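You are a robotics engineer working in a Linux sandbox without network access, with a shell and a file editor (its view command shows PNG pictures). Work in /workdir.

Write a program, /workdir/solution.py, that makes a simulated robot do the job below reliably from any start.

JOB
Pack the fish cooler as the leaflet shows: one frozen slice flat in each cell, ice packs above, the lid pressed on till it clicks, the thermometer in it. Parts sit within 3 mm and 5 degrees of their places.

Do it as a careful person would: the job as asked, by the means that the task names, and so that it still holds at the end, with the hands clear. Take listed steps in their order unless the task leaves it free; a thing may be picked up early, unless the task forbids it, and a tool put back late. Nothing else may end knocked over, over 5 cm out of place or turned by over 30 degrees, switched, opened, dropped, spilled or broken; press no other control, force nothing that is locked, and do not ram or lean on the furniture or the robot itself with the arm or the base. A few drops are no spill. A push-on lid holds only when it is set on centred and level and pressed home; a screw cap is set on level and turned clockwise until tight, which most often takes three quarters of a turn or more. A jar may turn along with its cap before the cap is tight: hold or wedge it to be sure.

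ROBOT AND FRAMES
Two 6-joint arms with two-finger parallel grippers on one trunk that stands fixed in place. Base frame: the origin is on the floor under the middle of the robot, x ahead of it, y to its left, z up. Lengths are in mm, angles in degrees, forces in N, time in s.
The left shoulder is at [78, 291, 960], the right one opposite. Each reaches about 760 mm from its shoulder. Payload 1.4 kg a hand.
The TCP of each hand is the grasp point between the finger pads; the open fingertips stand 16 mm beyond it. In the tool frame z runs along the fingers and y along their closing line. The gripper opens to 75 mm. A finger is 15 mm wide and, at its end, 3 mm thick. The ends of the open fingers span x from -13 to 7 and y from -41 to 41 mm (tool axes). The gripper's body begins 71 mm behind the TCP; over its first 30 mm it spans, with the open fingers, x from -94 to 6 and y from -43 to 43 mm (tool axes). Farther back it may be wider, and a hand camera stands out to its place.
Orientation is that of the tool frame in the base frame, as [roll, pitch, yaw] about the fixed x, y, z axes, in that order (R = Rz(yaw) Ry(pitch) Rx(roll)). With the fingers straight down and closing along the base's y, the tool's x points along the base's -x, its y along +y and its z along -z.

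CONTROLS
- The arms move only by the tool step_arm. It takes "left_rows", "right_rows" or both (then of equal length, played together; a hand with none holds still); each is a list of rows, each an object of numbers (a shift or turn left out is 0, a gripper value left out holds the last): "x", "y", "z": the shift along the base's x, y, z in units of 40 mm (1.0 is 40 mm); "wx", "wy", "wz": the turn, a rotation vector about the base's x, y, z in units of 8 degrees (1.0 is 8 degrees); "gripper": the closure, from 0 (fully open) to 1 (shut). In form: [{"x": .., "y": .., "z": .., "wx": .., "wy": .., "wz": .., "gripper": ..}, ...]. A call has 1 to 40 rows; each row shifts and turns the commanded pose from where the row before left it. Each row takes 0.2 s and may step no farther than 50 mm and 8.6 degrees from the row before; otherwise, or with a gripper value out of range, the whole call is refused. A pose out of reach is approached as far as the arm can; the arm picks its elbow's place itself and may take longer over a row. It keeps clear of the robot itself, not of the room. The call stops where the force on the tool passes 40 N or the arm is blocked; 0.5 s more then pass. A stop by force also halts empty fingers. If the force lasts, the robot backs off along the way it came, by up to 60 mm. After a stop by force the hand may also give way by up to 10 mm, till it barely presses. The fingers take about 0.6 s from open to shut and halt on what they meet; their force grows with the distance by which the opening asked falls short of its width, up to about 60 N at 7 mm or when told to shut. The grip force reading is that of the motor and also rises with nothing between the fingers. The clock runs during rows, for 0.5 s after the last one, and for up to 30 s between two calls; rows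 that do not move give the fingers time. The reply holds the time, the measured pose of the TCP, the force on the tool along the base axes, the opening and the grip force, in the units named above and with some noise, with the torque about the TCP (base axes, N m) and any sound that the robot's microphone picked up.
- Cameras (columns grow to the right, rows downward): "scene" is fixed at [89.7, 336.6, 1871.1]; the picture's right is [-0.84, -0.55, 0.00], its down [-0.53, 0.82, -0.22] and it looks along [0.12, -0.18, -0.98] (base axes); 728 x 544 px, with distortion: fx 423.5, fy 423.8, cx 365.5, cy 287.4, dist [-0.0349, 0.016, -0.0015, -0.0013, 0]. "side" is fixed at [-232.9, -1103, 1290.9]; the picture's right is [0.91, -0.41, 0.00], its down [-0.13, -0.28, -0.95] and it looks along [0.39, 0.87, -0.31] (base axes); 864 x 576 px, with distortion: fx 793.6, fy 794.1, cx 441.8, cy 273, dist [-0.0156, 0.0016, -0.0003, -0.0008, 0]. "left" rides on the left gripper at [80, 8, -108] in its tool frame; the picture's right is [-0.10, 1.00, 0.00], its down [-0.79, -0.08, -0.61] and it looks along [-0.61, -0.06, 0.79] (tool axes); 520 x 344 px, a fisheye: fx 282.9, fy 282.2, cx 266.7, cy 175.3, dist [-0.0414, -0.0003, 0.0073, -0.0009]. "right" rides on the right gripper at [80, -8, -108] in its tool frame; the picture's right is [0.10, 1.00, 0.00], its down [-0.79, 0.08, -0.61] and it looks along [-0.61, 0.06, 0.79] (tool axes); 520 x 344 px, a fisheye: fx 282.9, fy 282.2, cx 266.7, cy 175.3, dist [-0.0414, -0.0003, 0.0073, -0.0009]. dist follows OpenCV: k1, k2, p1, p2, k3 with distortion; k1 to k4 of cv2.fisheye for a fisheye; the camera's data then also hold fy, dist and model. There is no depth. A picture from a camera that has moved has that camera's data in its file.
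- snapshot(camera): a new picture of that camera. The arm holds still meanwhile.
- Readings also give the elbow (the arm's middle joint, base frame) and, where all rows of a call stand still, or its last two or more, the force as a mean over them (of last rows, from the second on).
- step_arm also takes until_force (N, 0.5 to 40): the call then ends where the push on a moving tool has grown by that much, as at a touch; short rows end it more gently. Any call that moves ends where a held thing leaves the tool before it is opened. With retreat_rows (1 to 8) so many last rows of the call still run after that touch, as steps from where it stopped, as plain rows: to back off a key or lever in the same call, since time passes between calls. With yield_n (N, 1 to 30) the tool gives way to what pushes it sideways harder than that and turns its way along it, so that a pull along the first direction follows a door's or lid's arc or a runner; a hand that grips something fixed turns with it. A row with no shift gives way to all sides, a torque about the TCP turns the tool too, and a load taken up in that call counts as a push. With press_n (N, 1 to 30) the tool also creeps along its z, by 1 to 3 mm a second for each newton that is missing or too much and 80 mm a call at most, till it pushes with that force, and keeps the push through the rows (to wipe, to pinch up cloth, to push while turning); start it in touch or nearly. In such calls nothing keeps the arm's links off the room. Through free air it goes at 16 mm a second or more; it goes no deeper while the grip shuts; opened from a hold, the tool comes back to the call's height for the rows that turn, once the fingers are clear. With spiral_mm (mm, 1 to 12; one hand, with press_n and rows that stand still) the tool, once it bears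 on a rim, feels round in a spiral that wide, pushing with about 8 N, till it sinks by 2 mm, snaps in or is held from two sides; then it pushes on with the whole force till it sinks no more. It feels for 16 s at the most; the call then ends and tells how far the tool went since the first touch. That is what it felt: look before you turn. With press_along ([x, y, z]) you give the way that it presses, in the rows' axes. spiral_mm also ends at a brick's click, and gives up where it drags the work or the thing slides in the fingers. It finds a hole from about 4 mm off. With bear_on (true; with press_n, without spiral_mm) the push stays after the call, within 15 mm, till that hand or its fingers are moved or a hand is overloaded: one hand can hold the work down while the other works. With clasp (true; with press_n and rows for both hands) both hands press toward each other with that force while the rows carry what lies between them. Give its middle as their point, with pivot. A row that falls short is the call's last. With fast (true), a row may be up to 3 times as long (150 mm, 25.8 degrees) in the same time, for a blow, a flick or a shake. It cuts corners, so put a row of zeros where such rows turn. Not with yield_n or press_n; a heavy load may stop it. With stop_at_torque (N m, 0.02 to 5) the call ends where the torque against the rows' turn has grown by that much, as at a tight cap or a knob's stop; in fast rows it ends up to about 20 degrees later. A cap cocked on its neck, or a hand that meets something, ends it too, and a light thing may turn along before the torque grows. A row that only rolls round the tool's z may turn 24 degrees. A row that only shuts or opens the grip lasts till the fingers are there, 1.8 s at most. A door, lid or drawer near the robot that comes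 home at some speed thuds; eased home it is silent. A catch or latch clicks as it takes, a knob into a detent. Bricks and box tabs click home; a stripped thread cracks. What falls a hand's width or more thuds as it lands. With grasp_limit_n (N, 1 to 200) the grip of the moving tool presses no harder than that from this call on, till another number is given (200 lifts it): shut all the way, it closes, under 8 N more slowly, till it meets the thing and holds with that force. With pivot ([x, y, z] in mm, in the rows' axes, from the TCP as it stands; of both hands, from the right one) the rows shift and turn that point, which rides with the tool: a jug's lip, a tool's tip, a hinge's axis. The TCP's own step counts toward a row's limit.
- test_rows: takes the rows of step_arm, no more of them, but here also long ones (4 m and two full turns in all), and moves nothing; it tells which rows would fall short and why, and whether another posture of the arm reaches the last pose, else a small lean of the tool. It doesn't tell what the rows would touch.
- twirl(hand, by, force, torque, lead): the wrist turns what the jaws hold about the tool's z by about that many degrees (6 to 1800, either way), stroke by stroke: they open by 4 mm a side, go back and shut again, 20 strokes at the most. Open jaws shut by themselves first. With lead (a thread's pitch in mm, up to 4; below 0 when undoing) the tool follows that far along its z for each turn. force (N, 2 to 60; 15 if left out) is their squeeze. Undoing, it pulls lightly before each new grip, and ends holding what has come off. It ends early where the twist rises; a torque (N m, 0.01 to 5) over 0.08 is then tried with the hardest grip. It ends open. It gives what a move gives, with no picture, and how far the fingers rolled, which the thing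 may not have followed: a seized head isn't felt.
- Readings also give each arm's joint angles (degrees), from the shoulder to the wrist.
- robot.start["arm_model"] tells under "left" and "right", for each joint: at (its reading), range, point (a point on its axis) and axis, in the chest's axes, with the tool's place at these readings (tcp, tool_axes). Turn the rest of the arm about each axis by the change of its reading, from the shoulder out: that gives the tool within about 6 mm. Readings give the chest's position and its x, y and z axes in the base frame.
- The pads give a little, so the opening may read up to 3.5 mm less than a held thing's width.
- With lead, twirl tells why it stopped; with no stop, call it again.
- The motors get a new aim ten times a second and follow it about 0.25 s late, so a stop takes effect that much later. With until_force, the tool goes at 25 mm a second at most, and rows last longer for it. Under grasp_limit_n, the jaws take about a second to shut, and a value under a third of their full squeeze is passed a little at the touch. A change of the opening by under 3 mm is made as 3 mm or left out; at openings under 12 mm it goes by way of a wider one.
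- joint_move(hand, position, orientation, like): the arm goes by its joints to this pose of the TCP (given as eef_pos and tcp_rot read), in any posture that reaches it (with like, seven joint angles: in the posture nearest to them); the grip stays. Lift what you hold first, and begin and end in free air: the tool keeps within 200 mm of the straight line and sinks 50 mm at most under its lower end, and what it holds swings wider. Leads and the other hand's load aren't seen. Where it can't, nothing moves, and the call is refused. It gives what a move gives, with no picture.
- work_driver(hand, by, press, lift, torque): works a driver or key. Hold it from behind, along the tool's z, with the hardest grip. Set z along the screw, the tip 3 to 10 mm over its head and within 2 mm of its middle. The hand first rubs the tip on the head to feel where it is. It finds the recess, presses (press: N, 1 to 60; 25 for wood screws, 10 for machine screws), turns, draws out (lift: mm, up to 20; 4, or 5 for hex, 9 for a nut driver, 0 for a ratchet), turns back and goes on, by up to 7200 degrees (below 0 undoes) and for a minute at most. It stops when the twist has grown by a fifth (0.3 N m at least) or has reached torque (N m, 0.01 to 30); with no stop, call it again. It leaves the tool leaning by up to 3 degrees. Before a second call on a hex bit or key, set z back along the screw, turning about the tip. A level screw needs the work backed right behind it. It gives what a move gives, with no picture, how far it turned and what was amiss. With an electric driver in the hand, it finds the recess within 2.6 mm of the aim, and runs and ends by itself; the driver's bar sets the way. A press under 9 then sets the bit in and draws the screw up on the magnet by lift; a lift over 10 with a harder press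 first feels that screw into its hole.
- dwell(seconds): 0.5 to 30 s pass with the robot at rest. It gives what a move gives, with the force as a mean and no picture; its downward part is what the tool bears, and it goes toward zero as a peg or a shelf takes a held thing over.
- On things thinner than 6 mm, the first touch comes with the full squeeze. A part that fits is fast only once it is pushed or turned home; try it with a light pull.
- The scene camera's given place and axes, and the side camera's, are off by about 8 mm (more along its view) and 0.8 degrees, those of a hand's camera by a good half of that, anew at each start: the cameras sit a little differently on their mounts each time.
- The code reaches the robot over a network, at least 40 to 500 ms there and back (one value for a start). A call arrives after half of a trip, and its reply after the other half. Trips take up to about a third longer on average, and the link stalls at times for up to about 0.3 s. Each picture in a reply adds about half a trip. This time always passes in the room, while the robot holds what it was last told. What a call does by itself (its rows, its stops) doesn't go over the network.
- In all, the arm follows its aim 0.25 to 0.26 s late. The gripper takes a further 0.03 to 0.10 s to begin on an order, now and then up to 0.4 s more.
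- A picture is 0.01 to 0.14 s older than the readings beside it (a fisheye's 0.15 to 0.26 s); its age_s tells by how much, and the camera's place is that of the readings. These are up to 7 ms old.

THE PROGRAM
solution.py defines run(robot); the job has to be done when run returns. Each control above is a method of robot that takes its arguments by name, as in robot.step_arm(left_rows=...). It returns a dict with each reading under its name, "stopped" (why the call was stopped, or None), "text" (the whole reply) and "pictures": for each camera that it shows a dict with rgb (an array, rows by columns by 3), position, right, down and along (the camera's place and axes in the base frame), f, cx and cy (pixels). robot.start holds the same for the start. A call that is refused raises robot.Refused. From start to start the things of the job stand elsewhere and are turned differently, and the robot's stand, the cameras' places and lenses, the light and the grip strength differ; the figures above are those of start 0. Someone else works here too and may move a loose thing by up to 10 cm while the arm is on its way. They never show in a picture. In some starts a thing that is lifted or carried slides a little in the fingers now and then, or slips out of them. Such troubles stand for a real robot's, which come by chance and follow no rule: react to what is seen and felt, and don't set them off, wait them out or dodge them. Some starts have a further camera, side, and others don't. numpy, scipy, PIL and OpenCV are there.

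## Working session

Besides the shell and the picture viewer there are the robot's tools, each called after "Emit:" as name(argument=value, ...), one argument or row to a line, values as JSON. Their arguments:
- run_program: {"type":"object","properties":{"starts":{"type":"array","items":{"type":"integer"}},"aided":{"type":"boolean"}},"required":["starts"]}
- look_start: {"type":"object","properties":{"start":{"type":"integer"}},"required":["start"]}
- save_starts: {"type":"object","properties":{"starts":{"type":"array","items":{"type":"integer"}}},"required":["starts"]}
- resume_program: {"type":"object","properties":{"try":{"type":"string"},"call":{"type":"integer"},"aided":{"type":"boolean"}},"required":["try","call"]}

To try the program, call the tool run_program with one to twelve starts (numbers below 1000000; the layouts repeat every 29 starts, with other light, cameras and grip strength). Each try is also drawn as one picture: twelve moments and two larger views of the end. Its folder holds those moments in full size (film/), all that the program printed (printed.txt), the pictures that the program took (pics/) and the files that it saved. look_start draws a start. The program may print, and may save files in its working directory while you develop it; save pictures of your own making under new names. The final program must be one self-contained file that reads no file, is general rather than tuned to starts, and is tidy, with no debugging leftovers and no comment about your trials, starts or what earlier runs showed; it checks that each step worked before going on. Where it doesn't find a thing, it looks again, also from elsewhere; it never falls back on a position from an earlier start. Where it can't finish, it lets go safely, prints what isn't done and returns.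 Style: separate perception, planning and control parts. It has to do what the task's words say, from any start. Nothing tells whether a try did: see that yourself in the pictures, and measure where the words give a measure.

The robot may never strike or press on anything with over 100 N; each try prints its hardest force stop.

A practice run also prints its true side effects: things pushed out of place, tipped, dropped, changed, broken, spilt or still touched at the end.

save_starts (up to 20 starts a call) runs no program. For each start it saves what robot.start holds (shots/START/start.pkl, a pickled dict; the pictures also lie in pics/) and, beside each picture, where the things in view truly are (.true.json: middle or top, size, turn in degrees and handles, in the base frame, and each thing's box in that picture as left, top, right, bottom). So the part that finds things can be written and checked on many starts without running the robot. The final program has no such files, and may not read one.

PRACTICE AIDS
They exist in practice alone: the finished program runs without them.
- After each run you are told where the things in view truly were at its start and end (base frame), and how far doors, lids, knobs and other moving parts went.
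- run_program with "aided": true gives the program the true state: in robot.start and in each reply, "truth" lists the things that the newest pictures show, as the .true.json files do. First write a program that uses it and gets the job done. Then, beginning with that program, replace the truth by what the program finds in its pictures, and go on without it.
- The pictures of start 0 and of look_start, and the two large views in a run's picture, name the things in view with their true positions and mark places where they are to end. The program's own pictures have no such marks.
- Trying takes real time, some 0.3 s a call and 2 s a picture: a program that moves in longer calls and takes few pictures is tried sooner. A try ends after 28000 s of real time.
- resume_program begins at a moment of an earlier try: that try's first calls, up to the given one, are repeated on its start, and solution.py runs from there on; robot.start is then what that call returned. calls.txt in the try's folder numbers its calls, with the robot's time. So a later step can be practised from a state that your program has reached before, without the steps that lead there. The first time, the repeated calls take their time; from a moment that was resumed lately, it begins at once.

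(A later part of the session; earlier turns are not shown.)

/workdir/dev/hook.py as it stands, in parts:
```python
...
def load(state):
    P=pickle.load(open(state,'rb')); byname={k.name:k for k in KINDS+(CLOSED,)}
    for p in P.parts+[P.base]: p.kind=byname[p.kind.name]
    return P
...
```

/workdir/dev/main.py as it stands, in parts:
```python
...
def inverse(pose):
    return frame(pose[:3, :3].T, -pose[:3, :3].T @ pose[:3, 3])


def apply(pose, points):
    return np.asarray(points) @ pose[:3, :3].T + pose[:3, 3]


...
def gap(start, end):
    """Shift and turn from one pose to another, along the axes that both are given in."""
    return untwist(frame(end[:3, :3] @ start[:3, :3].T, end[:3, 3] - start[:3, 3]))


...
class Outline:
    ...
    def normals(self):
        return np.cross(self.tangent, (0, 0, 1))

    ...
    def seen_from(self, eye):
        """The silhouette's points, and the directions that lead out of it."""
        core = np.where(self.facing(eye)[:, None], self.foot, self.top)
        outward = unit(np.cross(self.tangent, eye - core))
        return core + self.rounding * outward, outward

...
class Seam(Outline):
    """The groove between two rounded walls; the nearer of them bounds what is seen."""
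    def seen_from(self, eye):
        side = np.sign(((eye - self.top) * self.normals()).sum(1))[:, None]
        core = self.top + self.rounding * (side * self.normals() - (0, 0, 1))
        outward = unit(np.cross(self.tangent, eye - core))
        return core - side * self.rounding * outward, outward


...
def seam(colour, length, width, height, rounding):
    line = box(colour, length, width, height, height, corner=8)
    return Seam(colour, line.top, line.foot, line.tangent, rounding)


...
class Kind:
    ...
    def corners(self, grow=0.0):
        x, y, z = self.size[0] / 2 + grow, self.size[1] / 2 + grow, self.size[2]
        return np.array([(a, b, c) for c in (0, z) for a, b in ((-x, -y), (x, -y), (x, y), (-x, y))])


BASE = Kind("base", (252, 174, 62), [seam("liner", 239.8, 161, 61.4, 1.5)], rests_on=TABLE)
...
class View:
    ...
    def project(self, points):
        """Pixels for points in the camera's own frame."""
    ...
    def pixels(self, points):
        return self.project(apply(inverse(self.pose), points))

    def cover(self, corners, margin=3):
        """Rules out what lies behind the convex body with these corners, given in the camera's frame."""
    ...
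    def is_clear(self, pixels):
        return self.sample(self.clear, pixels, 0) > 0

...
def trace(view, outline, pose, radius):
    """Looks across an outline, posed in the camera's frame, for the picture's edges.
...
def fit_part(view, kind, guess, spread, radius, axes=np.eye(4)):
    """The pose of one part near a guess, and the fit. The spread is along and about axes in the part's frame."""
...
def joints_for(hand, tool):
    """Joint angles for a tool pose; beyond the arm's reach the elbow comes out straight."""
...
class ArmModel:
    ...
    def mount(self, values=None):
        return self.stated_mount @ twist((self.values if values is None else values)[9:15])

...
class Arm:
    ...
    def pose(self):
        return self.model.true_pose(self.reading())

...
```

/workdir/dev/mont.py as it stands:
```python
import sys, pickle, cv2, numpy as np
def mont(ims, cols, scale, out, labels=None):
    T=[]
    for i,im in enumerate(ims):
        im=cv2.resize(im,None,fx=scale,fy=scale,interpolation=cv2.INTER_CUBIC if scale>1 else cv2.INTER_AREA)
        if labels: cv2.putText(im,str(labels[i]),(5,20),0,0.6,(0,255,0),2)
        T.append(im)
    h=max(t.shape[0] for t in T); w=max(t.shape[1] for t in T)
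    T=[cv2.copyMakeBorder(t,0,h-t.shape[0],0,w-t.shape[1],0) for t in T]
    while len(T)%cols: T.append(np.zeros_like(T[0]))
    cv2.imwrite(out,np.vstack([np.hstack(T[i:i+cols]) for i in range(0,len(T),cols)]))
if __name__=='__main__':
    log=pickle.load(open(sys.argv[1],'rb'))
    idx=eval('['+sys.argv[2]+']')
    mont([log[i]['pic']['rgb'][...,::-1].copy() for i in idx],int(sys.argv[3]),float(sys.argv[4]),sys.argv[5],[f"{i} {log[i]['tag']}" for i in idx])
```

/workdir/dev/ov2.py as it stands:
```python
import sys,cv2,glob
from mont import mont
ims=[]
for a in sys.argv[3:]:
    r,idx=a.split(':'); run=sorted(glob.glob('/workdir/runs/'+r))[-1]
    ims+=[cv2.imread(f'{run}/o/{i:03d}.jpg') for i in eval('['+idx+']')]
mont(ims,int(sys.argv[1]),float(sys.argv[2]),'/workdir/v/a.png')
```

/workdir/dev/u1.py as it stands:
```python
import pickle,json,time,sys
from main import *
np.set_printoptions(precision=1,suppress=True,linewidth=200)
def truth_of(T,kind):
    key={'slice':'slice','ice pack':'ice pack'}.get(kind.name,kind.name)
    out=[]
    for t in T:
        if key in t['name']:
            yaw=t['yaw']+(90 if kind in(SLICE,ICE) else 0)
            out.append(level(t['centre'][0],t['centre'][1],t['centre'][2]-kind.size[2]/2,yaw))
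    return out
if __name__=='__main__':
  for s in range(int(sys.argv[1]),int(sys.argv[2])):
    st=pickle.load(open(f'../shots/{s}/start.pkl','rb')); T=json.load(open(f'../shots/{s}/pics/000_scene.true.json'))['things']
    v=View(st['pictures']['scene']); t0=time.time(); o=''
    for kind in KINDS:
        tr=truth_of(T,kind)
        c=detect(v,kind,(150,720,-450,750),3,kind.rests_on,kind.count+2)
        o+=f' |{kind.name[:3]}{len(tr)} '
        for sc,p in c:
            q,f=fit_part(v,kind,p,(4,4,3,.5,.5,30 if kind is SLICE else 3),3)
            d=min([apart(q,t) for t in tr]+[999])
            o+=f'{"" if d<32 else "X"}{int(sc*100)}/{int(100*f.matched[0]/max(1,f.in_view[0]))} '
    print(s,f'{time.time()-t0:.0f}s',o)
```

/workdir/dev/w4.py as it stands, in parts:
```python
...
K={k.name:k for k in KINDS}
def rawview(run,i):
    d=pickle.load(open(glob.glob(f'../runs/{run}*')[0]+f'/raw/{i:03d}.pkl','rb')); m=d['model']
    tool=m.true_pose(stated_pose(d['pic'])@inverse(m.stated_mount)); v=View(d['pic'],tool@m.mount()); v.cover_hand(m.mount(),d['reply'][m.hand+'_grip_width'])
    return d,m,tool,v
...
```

View /workdir/v/a.png

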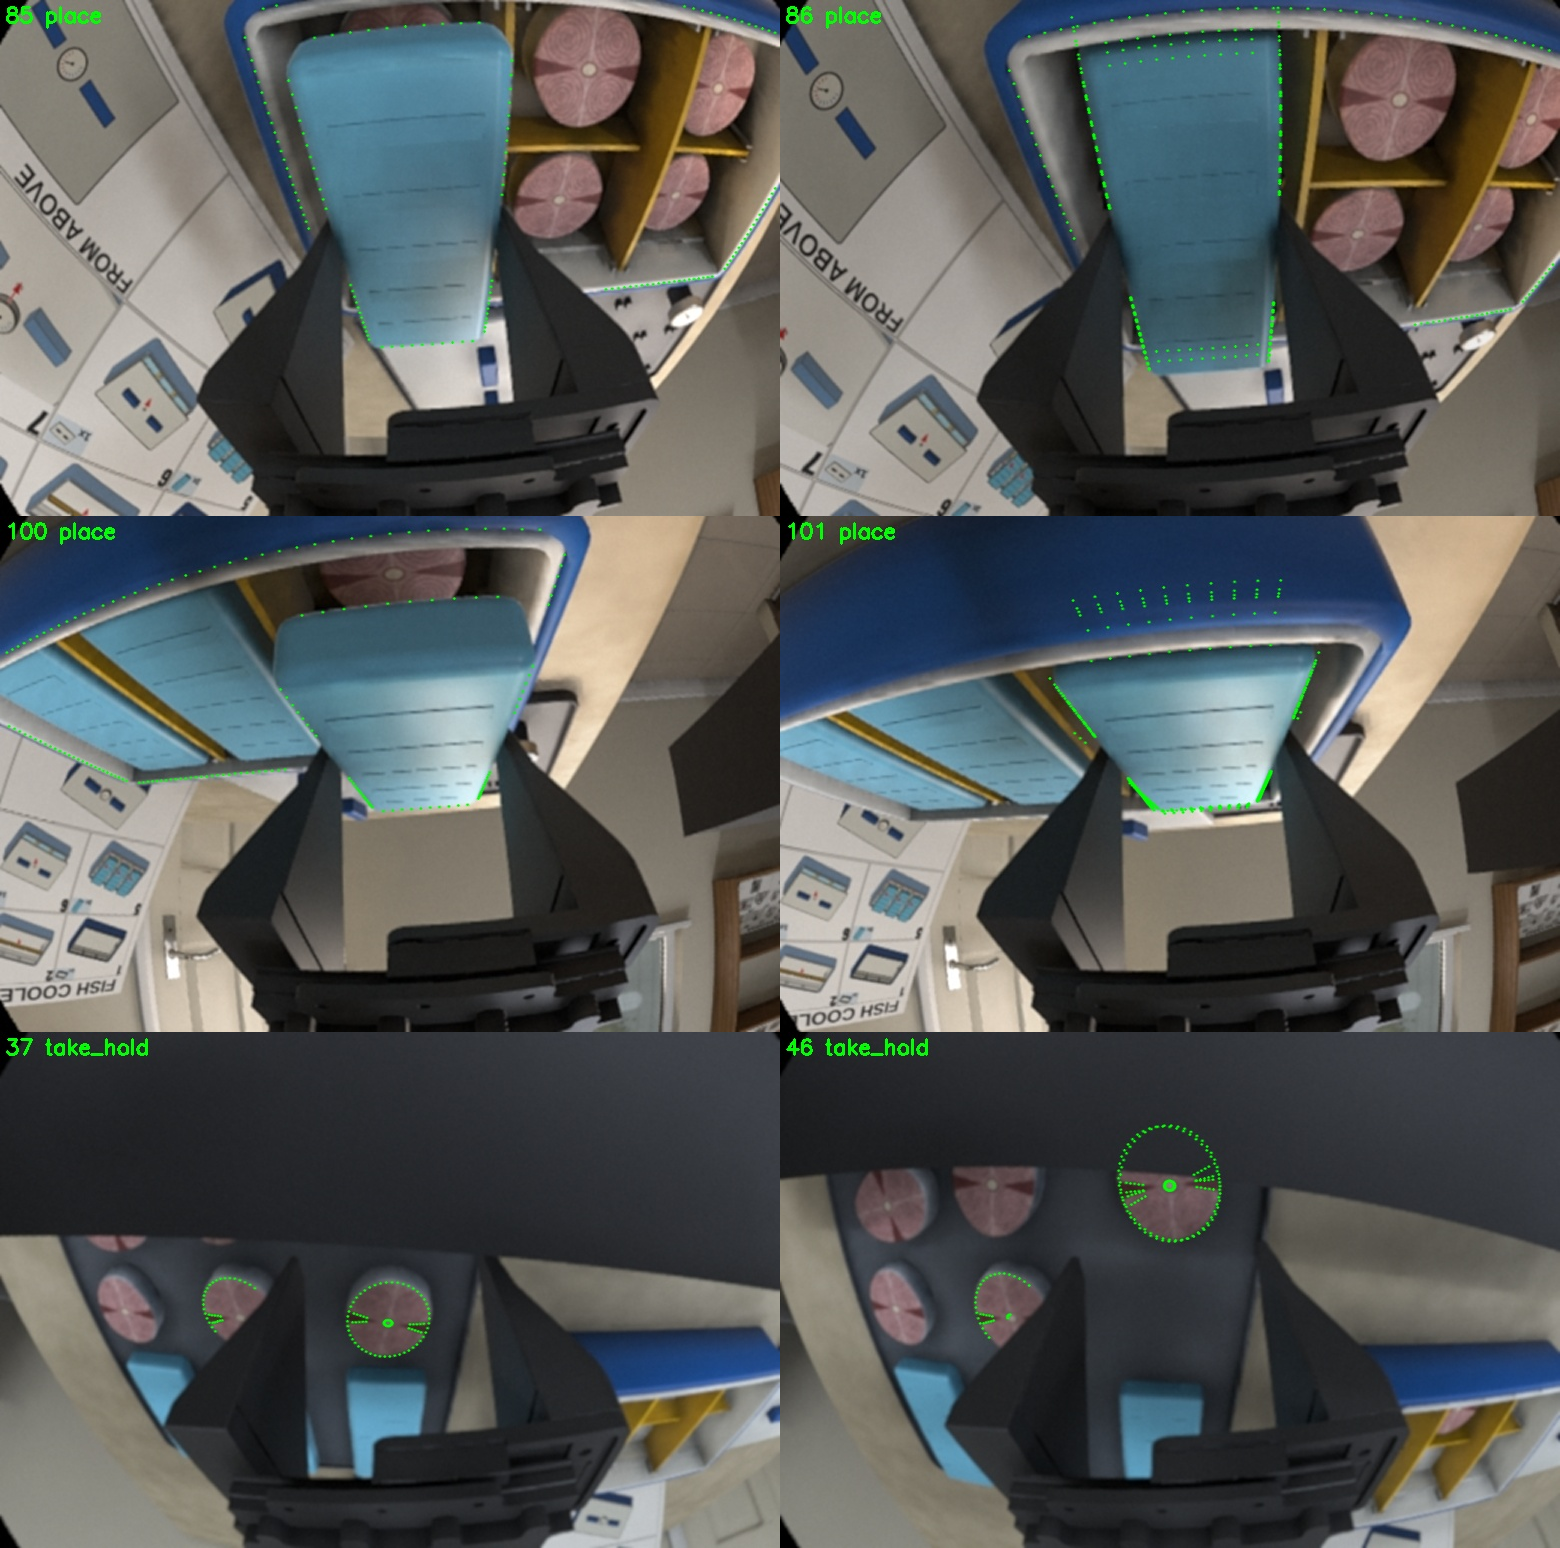

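```bash
cd /workdir/dev; cat > m1.py <<'EOF'
import sys,pickle,glob
from main import *
np.set_printoptions(precision=1,suppress=True,linewidth=200)
M=pickle.load(open(glob.glob('../runs/'+sys.argv[1])[0]+'/mot.pkl','rb'))
a,b=int(sys.argv[2]),int(sys.argv[3]); p=None
for m in M:
    if a<=m['call']<=b:
        if p is None: p=m
        print(m['call'],m['who'][:8].ljust(8),'cmd',gap(p['cmd'],m['cmd']),'true',gap(p['true'],m['true']),'q lag',joints_for(m['hand'],m['read'])-joints_for(m['hand'],m['cmd']),m['F'])
EOF
python3 m1.py 015_start0 537 551; python3 m1.py 015_start1 493 504;  python3 m1.py 015_start0 562 577; python3 ov2.py 2 1.0 015_start5:41,42,49,51,52,54
```

```text
537 _follow  cmd [0. 0. 0. 0. 0. 0.] true [0. 0. 0. 0. 0. 0.] q lag [ 0.2  0.6  0.4 -0.3  0.2 -0.5] [0.1, -0.3, -1.6]
538 lower    cmd [ 1.1 -0.6 -5.9  0.1  0.  -0.3] true [ 0.2 -1.7 -6.4  0.   0.3 -0.9] q lag [ 0.1  0.8  0.3 -0.1  0.4 -0.1] [-4.3, 1.8, -1.4]
539 settle   cmd [ 2.2  0.2 -5.1  0.1 -0.2  0.1] true [ 1.2 -0.2 -6.9  0.   0.4 -0.4] q lag [ 0.2  1.1  0.2 -0.   0.5 -0.1] [-0.3, 0.3, -1.8]
541 settle   cmd [ 3.1 -0.2 -5.7  0.2 -0.6  0. ] true [ 3.6 -1.4 -6.5 -0.2 -0.2 -0.5] q lag [ 0.3  1.  -0.  -0.1  0.7 -0.1] [0.4, -0.2, -1.8]
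542 settle   cmd [ 1.9  0.4 -6.7  0.4 -0.4  0. ] true [ 2.6 -0.9 -7.4  0.1  0.  -0.5] q lag [ 0.3  1.1 -0.2  0.   0.7 -0.1] [0.1, -0.1, -0.4]
543 lower    cmd [  1.5   0.6 -18.7   0.4  -0.4   0. ] true [  4.9  -1.6 -14.4  -0.1  -0.7  -0.4] q lag [ 0.2  0.5 -0.6  0.2  0.6 -0.2] [0.2, -0.6, 1.3]
544 lower    cmd [ -0.6   1.3 -30.7   0.5   0.1  -0.1] true [ 10.7  -1.8 -17.8  -0.2  -2.5  -0.3] q lag [ 0.2 -0.7 -0.7 -0.6  0.1 -0.2] [-2.0, 0.7, 4.6]
545 lower    cmd [ -5.1   2.1 -42.7   0.7   1.9  -0.2] true [  9.9  -1.5 -26.8  -0.1  -1.6  -0.4] q lag [ 0.3 -1.1 -0.8 -1.  -0.1 -0.2] [-1.8, -0.3, 5.2]
546 lower    cmd [ -5.1   2.8 -48.3   0.9   3.   -0.3] true [  9.8  -2.2 -30.5   0.1  -0.6  -0.5] q lag [-0.  -1.3 -0.9 -0.7 -0.3 -0.4] [-2.9, 1.3, 7.2]
547 lower    cmd [ -5.1   3.9 -49.9   0.9   3.5  -0.3] true [ 10.2  -1.6 -30.7   0.1  -0.2  -0.4] q lag [-0.1 -1.4 -1.2 -0.4 -0.3 -0.5] [-2.7, 0.6, 7.4]
548 lower    cmd [ -5.1   4.5 -51.4   0.8   3.6  -0.3] true [ 10.3  -1.4 -30.7  -0.1  -0.1  -0.5] q lag [-0.  -1.7 -1.2 -0.2 -0.1 -0.5] [-2.8, -0.8, 9.4]
549 lower    cmd [ -5.1   5.  -52.9   1.    3.7  -0.3] true [ 10.4  -1.2 -31.   -0.1   0.1  -0.6] q lag [-0.  -1.7 -1.5  0.2 -0.  -0.4] [-4.8, 0.5, 10.0]
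550 lower    cmd [ -5.1   5.4 -54.4   1.    3.6  -0.2] true [ 10.3  -1.1 -31.2   0.    0.1  -0.8] q lag [-0.1 -1.8 -1.6  0.5  0.1 -0.2] [-3.3, -0.6, 11.8]
551 settle   cmd [-12.1   5.7 -54.8   1.1   3.5   0.1] true [  9.2  -1.8 -31.3  -0.1  -0.6  -0.4] q lag [ 0.1 -1.4 -2.5  0.2  0.  -0.2] [1.0, -0.3, 10.5]
493 _follow  cmd [0. 0. 0. 0. 0. 0.] true [0. 0. 0. 0. 0. 0.] q lag [ 0.3 -0.3  0.3  0.9  0.2  0.5] [-1.4, 0.3, -0.9]
494 lower    cmd [ 1.4  0.9 -5.2  0.2 -0.3 -0.1] true [ 2.8  0.4 -4.7  0.3 -0.3 -0.3] q lag [ 0.2 -0.1 -0.3  1.2  0.1  0.5] [4.3, -1.0, -0.7]
495 settle   cmd [ 0.6  1.7 -5.4  0.2 -0.4 -0. ] true [ 1.6  2.  -6.4  0.1 -0.1 -0.2] q lag [ 0.4  0.1 -0.3  1.2  0.3  0.8] [0.6, -0.5, -1.5]
497 settle   cmd [ 1.3  0.8 -5.6  0.4 -0.7 -0.1] true [ 1.5  1.9 -7.9  0.1 -0.2 -0.2] q lag [ 0.6  0.2 -0.2  1.1  0.5  0.9] [1.4, -0.6, -2.2]
498 settle   cmd [ 2.1 -0.1 -4.6  0.5 -0.9 -0.1] true [ 2.1  1.6 -8.   0.6 -0.4 -0.3] q lag [ 0.6  0.3 -0.   0.9  0.1  0.9] [1.8, -0.2, -1.5]
499 settle   cmd [ 2.4 -0.6 -3.5  0.3 -1.  -0.1] true [ 2.1  1.5 -7.9  0.6 -0.4 -0.3] q lag [ 0.5  0.4  0.1  0.8 -0.1  0.9] [0.8, 0.6, -2.0]
500 lower    cmd [  2.4  -1.  -15.5   0.1  -1.   -0.1] true [  3.3   0.9 -13.    0.2  -1.1  -0.3] q lag [ 0.5 -0.5 -0.1  1.3 -0.   0.9] [0.1, 0.1, 0.0]
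501 lower    cmd [  1.5  -1.  -27.5   0.1  -0.6  -0.1] true [  3.5   1.  -16.1   0.4  -1.1  -0.4] q lag [ 0.5 -1.5 -0.6  2.3 -0.2  0.9] [-1.4, -0.5, 2.9]
502 lower    cmd [  0.6  -1.1 -39.5  -0.   -0.2   0. ] true [  3.9   0.9 -27.9   0.3  -1.1  -0.2] q lag [ 0.5 -1.7 -0.2  1.8 -0.3  0.8] [0.0, -0.7, 2.1]
503 lower    cmd [ -0.5  -1.1 -42.7  -0.1   0.3  -0.1] true [  4.2   0.7 -30.4   0.4  -0.7  -0.3] q lag [ 0.4 -1.5 -0.7  2.  -0.3  0.8] [-1.8, -0.6, 3.8]
504 settle   cmd [ -2.1  -1.  -42.9  -0.2   0.4  -0.1] true [  4.2   0.7 -30.3   0.4  -0.8  -0.3] q lag [ 0.4 -1.5 -0.9  1.9 -0.4  0.7] [1.3, -0.7, 3.8]
562 lower    cmd [0. 0. 0. 0. 0. 0.] true [0. 0. 0. 0. 0. 0.] q lag [ 0.3  0.8 -0.2 -0.1  0.4 -0.2] [-2.2, 1.8, -1.3]
564 settle   cmd [ 0.6 -1.1 -2.3  0.  -0.3 -0.1] true [ 2.  -1.  -3.5 -0.1 -0.4 -0. ] q lag [ 0.4  1.  -0.4 -0.3  0.4 -0.2] [2.3, -0.3, -1.4]
565 settle   cmd [-0.5 -1.3 -1.8  0.1 -0.3 -0.2] true [-1.5 -0.3 -5.9  0.1  0.1 -0.1] q lag [ 0.4  1.2  0.1 -0.5  0.5 -0.2] [1.7, -0.5, -1.6]
566 settle   cmd [ 1.5 -2.2  1.   0.1 -0.7 -0.2] true [-0.6 -1.2 -4.8  0.3 -0.2 -0.4] q lag [ 0.3  1.4  0.3 -0.6  0.3 -0.1] [-1.0, -0.3, -2.1]
567 settle   cmd [ 2.7 -2.2  2.8 -0.1 -0.9 -0. ] true [ 1.2 -1.8 -2.4  0.1 -0.4 -0.3] q lag [ 0.2  1.4 -0.  -0.4  0.3 -0. ] [0.4, 0.5, -3.0]
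568 settle   cmd [ 2.3 -1.7  2.4 -0.2 -0.9  0.1] true [ 0.7 -1.3 -2.7  0.1 -0.4 -0.3] q lag [ 0.1  1.5 -0.1 -0.4  0.2  0.1] [2.1, 0.1, -1.9]
569 lower    cmd [ 2.2 -1.6 -9.6 -0.3 -0.9  0.2] true [ 2.3 -2.2 -8.9 -0.2 -1.2 -0.3] q lag [ 0.   0.5 -0.2 -0.3  0.2  0.2] [-0.2, -1.0, -0.3]
570 lower    cmd [  1.   -0.8 -21.6  -0.1  -0.3   0.4] true [  1.3  -1.5 -21.2  -0.   -0.7  -0. ] q lag [ 0.1  0.5 -0.1 -0.4  0.2 -0. ] [1.1, -0.7, -1.1]
571 lower    cmd [  0.5  -0.6 -27.7  -0.1  -0.1   0.3] true [  1.4  -1.1 -27.6  -0.1  -0.5  -0. ] q lag [ 0.2  0.6 -0.  -0.6  0.3  0. ] [-1.6, -0.7, -1.2]
573 settle   cmd [  0.2  -0.1 -28.6   0.1  -0.    0.4] true [  1.5  -0.7 -28.6   0.3  -0.5  -0. ] q lag [ 0.1  0.7 -0.2 -0.5  0.1  0. ] [-1.2, -0.3, -0.5]
574 lower    cmd [ -0.1   0.  -32.6  -0.    0.    0.4] true [  1.5  -0.3 -32.6   0.1  -0.3   0.2] q lag [ 0.2  0.9 -0.5 -0.3  0.1 -0.1] [-0.8, 0.4, -1.9]
575 lower    cmd [ -0.5  -0.1 -34.8  -0.   -0.1   0.3] true [  1.7  -0.6 -33.7   0.1  -0.3   0.2] q lag [ 0.2  0.9 -0.9  0.2  0.1 -0.2] [0.9, 0.2, 0.1]
576 lower    cmd [ -1.   -0.  -36.3  -0.1  -0.2   0.3] true [  1.7  -0.8 -33.9   0.2  -0.4   0.2] q lag [ 0.1  0.9 -1.2  0.5  0.1 -0.3] [2.4, -0.5, 2.5]
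577 lower    cmd [ -1.5   0.2 -37.8  -0.1  -0.2   0.2] true [  1.7  -0.9 -34.    0.1  -0.4   0.1] q lag [ 0.1  0.9 -1.5  0.9  0.  -0.3] [3.6, -0.7, 2.1]
```

View /workdir/v/a.png

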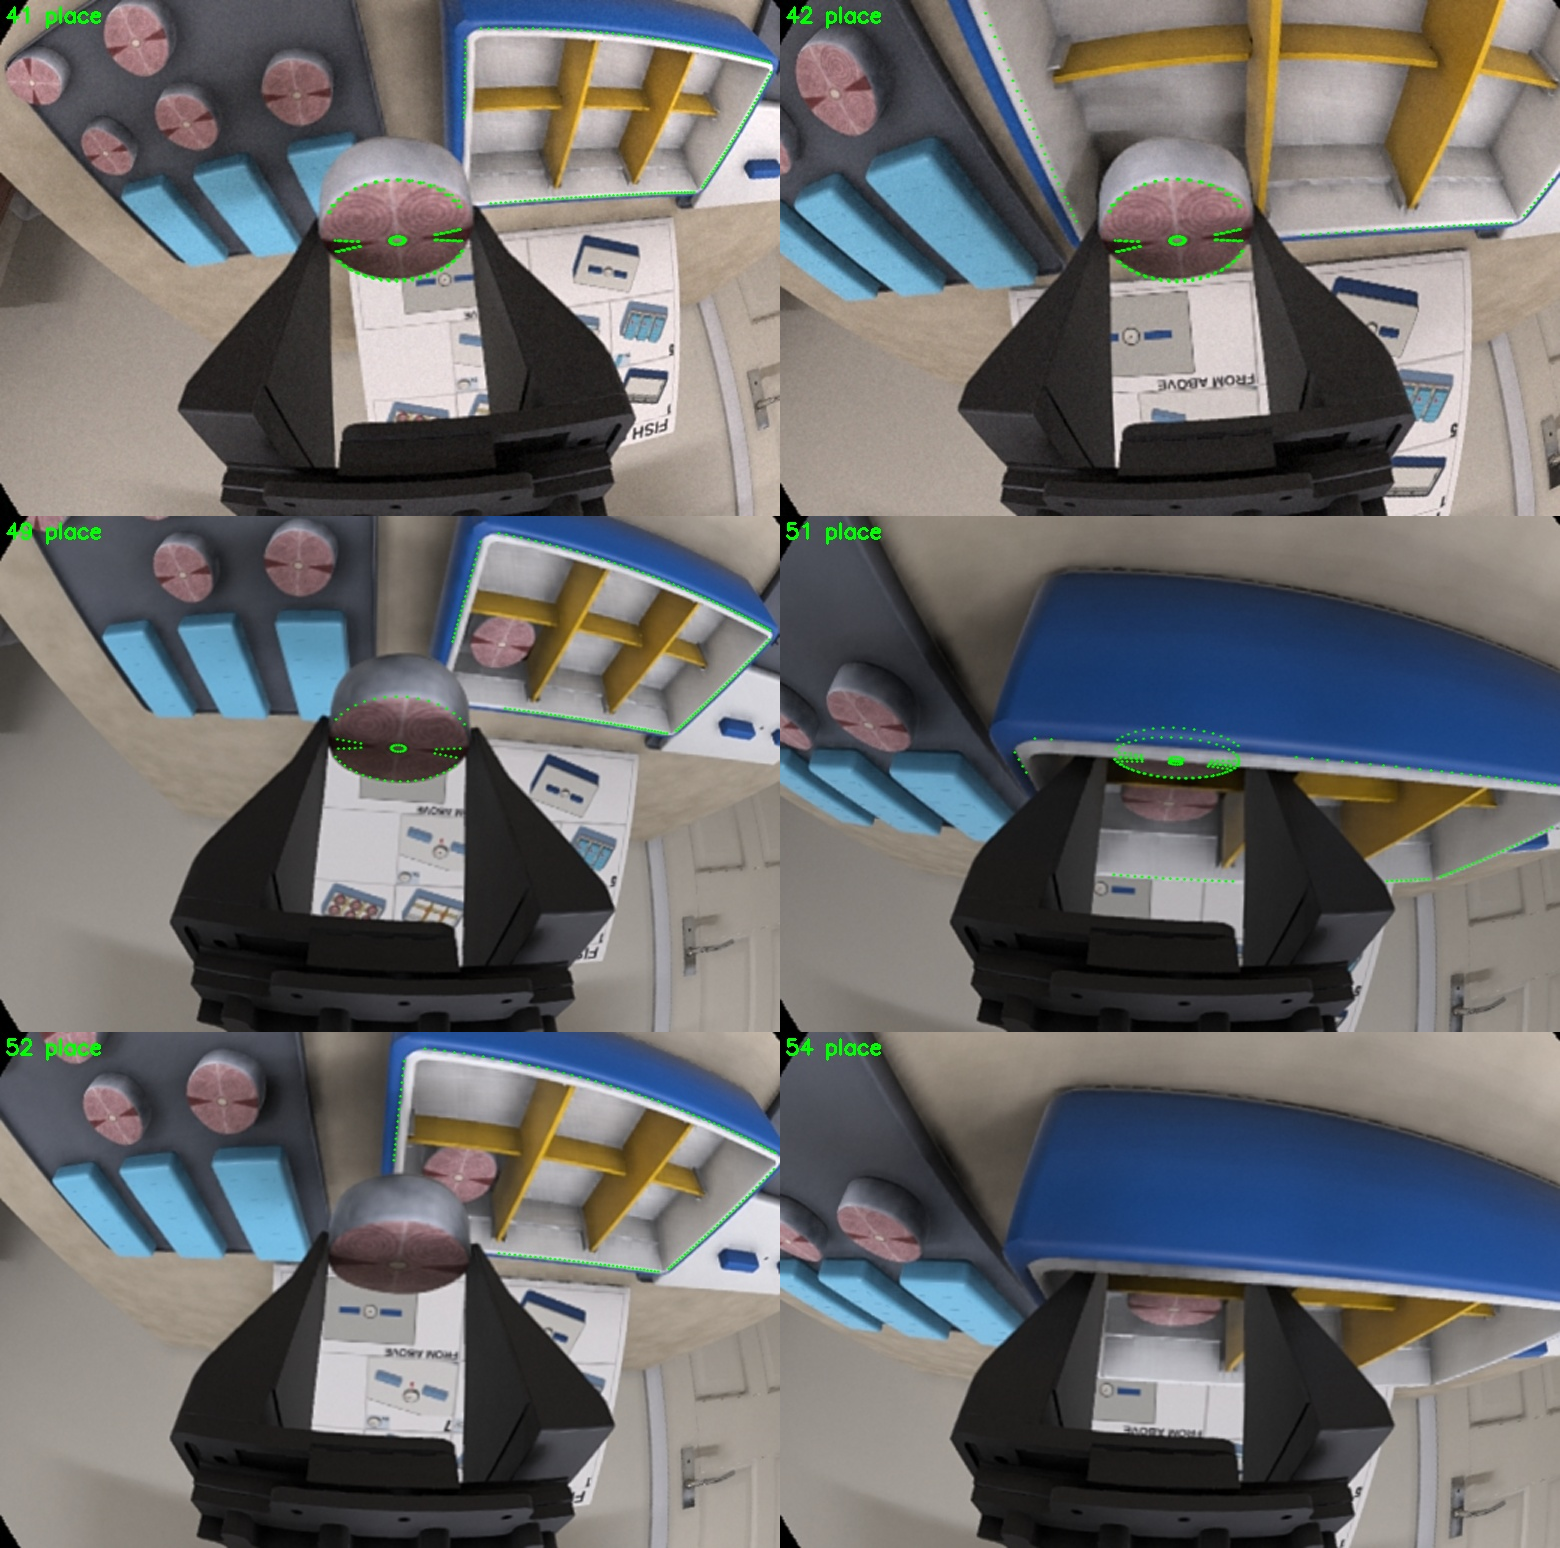

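```bash
cd /workdir/dev; cat > s1.py <<'EOF'
# residual of the seam by view elevation
import sys,glob,pickle,os
from w4 import *
import main
rows=[]
for run in ['015_start0','015_start1','015_start5','015_start28']:
  for f in sorted(glob.glob(f'../runs/{run}/raw/*.pkl')):
    i=int(os.path.basename(f)[:3])
    if i<22: continue
    try: d,m,tool,v=rawview(run,i)
    except AttributeError: continue
    if d['load']: v.cover(apply(inverse(m.mount())@d['load'][1],K[d['load'][0]].corners(2)))
    ol=BASE.outlines[0]; eye=(inverse(d['base'])@v.pose)[:3,3]
    dv=eye-ol.top; el=np.degrees(np.arctan2(dv[:,2],(dv*ol.normals()).sum(1)))
    if v.is_clear(v.pixels(apply(d['base'],ol.top))).mean()<.3: continue
    keep=el>70
    k2=replace(BASE,outlines=[Seam('liner',ol.top[keep],ol.foot[keep],ol.tangent[keep],1.5)])
    p,r=fit_part(v,k2,d['base'],(3,3,2,.3,.3,1),8)
    if r.matched[0]<.8*r.in_view[0] or r.in_view[0]<40: continue
    T=inverse(v.pose)@p
    pts,edges,across,inv,found=trace(v,ol,T,14)
    eye=inverse(T)[:3,3]; dv=eye-ol.top; el=np.degrees(np.arctan2(dv[:,2],(dv*ol.normals()).sum(1)))
    _,outw=ol.seen_from(eye)
    px=v.project(apply(T,pts)); per=((v.project(apply(T,pts+outw*.1))-px)*across).sum(1)/.1
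    miss=((edges-px)*across).sum(1)/per
    for s,(nx,ny) in enumerate([(1,0),(-1,0),(0,1),(0,-1)]):
        sel=found&(abs(ol.normals()[:,0]-nx)<.1)&(abs(ol.normals()[:,1]-ny)<.1)
        if sel.sum()>8: rows.append((run,i,s,np.median(el[sel]),np.median(miss[sel]),np.median(per[sel]),sel.sum()))
pickle.dump(rows,open('/tmp/seam.pkl','wb'))
a=np.array([r[3:] for r in rows])
for lo in range(10,170,10):
    s=(a[:,0]>=lo)&(a[:,0]<lo+10)
    if s.sum(): print(lo,s.sum(),np.percentile(a[s,1],[10,50,90]).round(2),'px/mm %.1f'%np.median(a[s,2]))
for r in rows:
    if r[3]<45: print(r[0],r[1],r[2],np.round(r[3:],2))
EOF
python3 s1.py
```

```text
30 3 [-1.6 -1.5 -1.1] px/mm 0.9
40 8 [-0.3  0.1  0.3] px/mm 1.8
50 15 [-0.8 -0.2  0.4] px/mm 1.5
60 28 [-0.9  0.   0.7] px/mm 1.5
70 51 [-0.  0.  0.] px/mm 1.3
80 50 [-0. -0.  0.] px/mm 1.3
90 7 [-0.   0.   0.1] px/mm 1.2
100 36 [-0.  0.  0.] px/mm 1.3
110 37 [-0. -0.  0.] px/mm 1.3
120 73 [-0.  0.  0.] px/mm 1.2
130 89 [-0. -0.  0.] px/mm 1.0
140 102 [-0.1 -0.   0. ] px/mm 1.0
150 36 [-0.1 -0.   0. ] px/mm 1.0
160 3 [-0.1 -0.  -0. ] px/mm 1.1
015_start0 49 2 [40.  -1.5  0.9 43. ]
015_start0 58 1 [36.9 -1.6  0.8 34. ]
015_start0 58 2 [37.2 -1.1  1.  13. ]
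015_start0 106 2 [43.7  0.2  1.5 55. ]
015_start5 53 2 [44.7  0.3  1.9 49. ]
```

```bash
cd /workdir/dev; cat > s2.py <<'EOF'
from w4 import *
from mont import mont
ims=[]
for i in (37,46,49,55):
    try: d,m,tool,v=rawview('015_start28',i)
    except Exception as e: print(i,e); continue
    print(i,v.pose[:3,3])
    im=cv2.resize(d['pic']['rgb'][...,::-1].copy(),None,fx=1.5,fy=1.5)
    for (x,z),c in (((165,850),(0,255,0)),((165,840),(0,0,255)),((155,850),(255,0,0))):
        for u in v.pixels(np.array([(x,y,z) for y in range(-400,400,5)],float)): cv2.circle(im,tuple((u*1.5).astype(int)),1,c,-1)
    ims.append(im)
mont(ims,2,1.0,'/workdir/v/a.png')
EOF
python3 s2.py
```

```text
37 [ 115.4 -110.8  950.5]
46 [ 143.8 -105.3  961.4]
49 [ 126.1 -106.2  946.5]
55 [ 143.1 -103.5  963.4]
```

View /workdir/v/a.png

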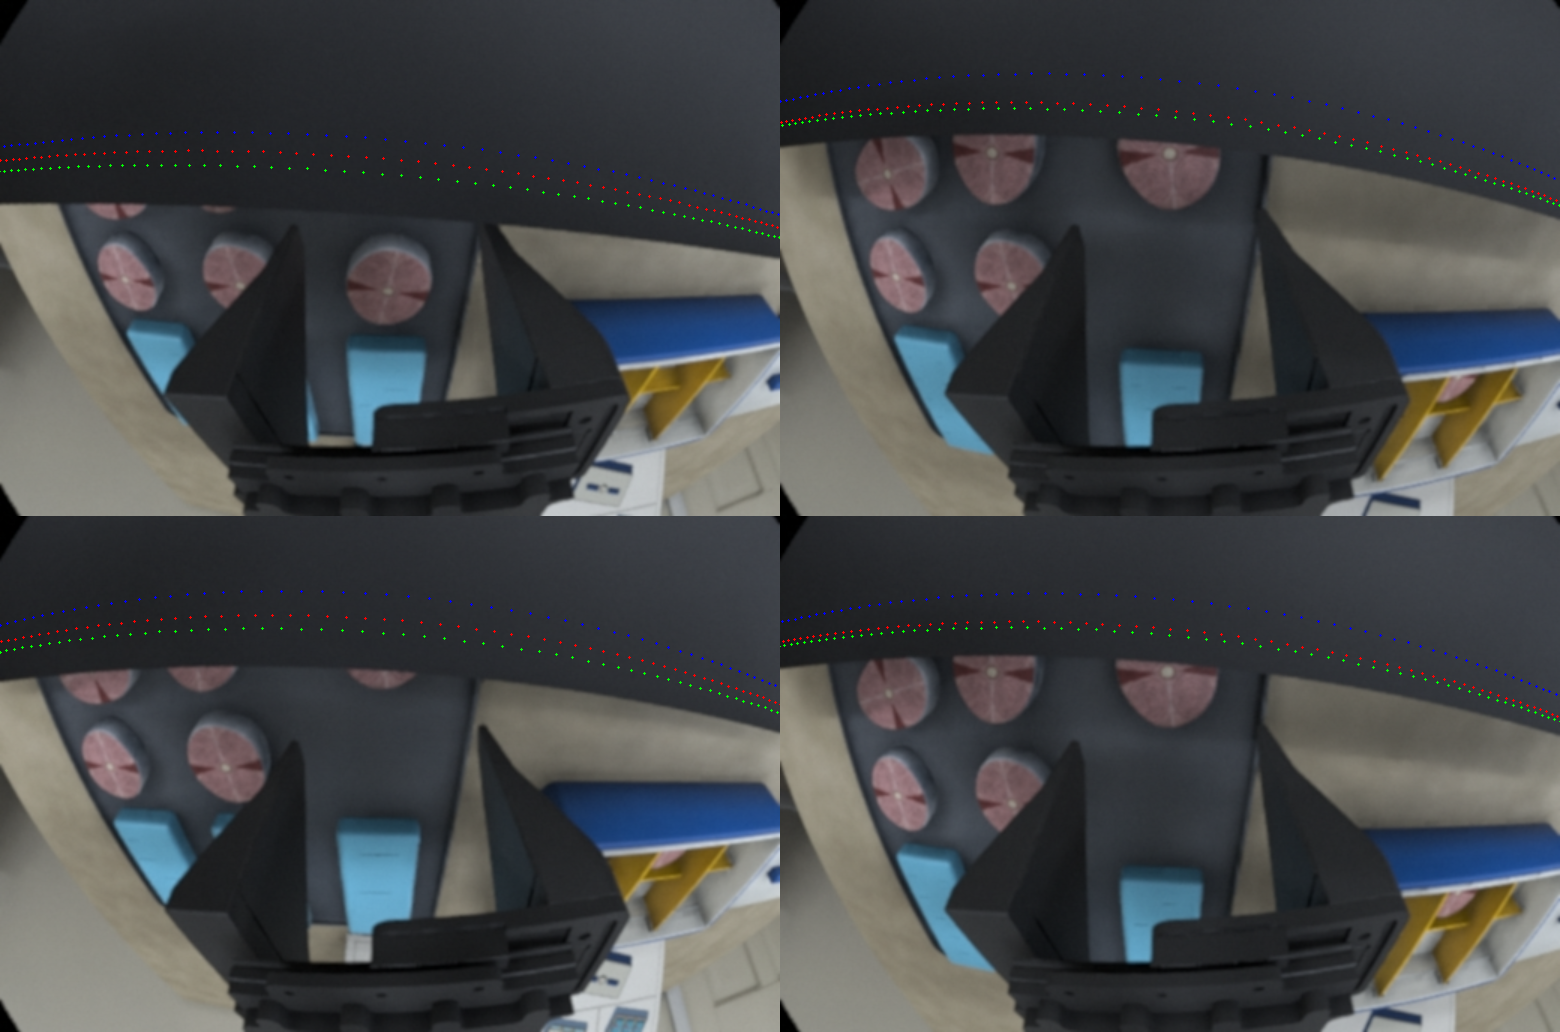

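```bash
cd /workdir/dev; cat > s3.py <<'EOF'
from w4 import *
import os
from scipy.optimize import least_squares
obs=[]
for run in sorted(glob.glob('../runs/0[01]*_start*')):
  if not os.path.exists(run+'/raw'): continue
  for f in sorted(glob.glob(run+'/raw/*.pkl')):
    i=int(os.path.basename(f)[:3])
    try: d,m,tool,v=rawview(os.path.basename(run),i)
    except Exception as e: continue
    if i<22 and run.startswith('../runs/015'): continue
    c=v.pose[:3,3]
    pts=np.array([(172,y,850) for y in range(-400,400,5)],float); u=v.pixels(pts); ok=v.is_clear(u)
    if ok.sum()>15 and c[0]<172: print(os.path.basename(run),i,c,ok.sum()); obs.append((run,i,v))
from mont import mont
ims=[]
for run,i,v in obs[::max(1,len(obs)//12)][:12]:
    im=cv2.resize((v.rgb[...,::-1]).astype(np.uint8),None,fx=1,fy=1)
    for (x,z),c in (((175,850),(0,255,0)),((165,880),(0,0,255)),((185,820),(255,0,0))):
        for u in v.pixels(np.array([(x,y,z) for y in range(-400,400,5)],float)): cv2.circle(im,tuple((u).astype(int)),1,c,-1)
    cv2.putText(im,f'{run[-10:]} {i} {v.pose[:3,3].round()}',(5,20),0,.5,(0,255,0)); ims.append(im)
mont(ims,3,1.0,'/workdir/v/a.png')
EOF
python3 s3.py
```

```text
010_start0 14 [153.8  14.6 956.6] 78
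010_start28 5 [ 140.8 -172.3  968. ] 72
010_start28 14 [115.2 -12.8 971.4] 40
010_start28 15 [160.4  43.7 940. ] 56
010_start28 128 [ 143.6  224.5 1116.5] 38
010_start28 129 [ 133.2  216.4 1127. ] 34
010_start28 130 [  99.2  221.2 1092.3] 30
010_start28 131 [ 134.3   82.8 1248.2] 152
010_start28 132 [ 104.2   71.8 1268.1] 144
010_start28 133 [  89.6   52.9 1257.1] 107
010_start28 134 [  77.6   44.9 1246.7] 112
010_start28 135 [  66.9   36.5 1240.8] 107
010_start28 136 [  59.2   32.9 1233.7] 103
010_start28 137 [  51.2   27.6 1224.5] 98
010_start28 138 [  42.    28.5 1210.5] 102
010_start28 139 [  40.5   29.6 1211.5] 107
010_start28 140 [  39.1   29.8 1211.9] 110
010_start28 141 [  37.7   28.9 1211. ] 110
012_start0 14 [154.7  12.7 956.3] 77
015_start0 49 [168.9 -64.8 943.3] 34
015_start0 50 [169.8 -66.6 895.8] 23
015_start0 58 [ 163.8 -136.4  937.6] 34
015_start0 92 [162.6 195.5 989.6] 22
015_start1 73 [162.5 -97.2 948. ] 51
015_start1 74 [163.9 -99.  902.9] 28
015_start28 37 [ 115.4 -110.8  950.5] 61
015_start28 46 [ 143.8 -105.3  961.4] 63
015_start28 49 [ 126.1 -106.2  946.5] 58
015_start28 52 [ 119.4 -109.4  951.3] 63
015_start28 55 [ 143.1 -103.5  963.4] 63
015_start28 58 [ 118.3 -109.   953.8] 64
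015_start28 61 [ 142.3 -105.   961.4] 63
015_start28 64 [ 116.8 -111.4  951.2] 63
```

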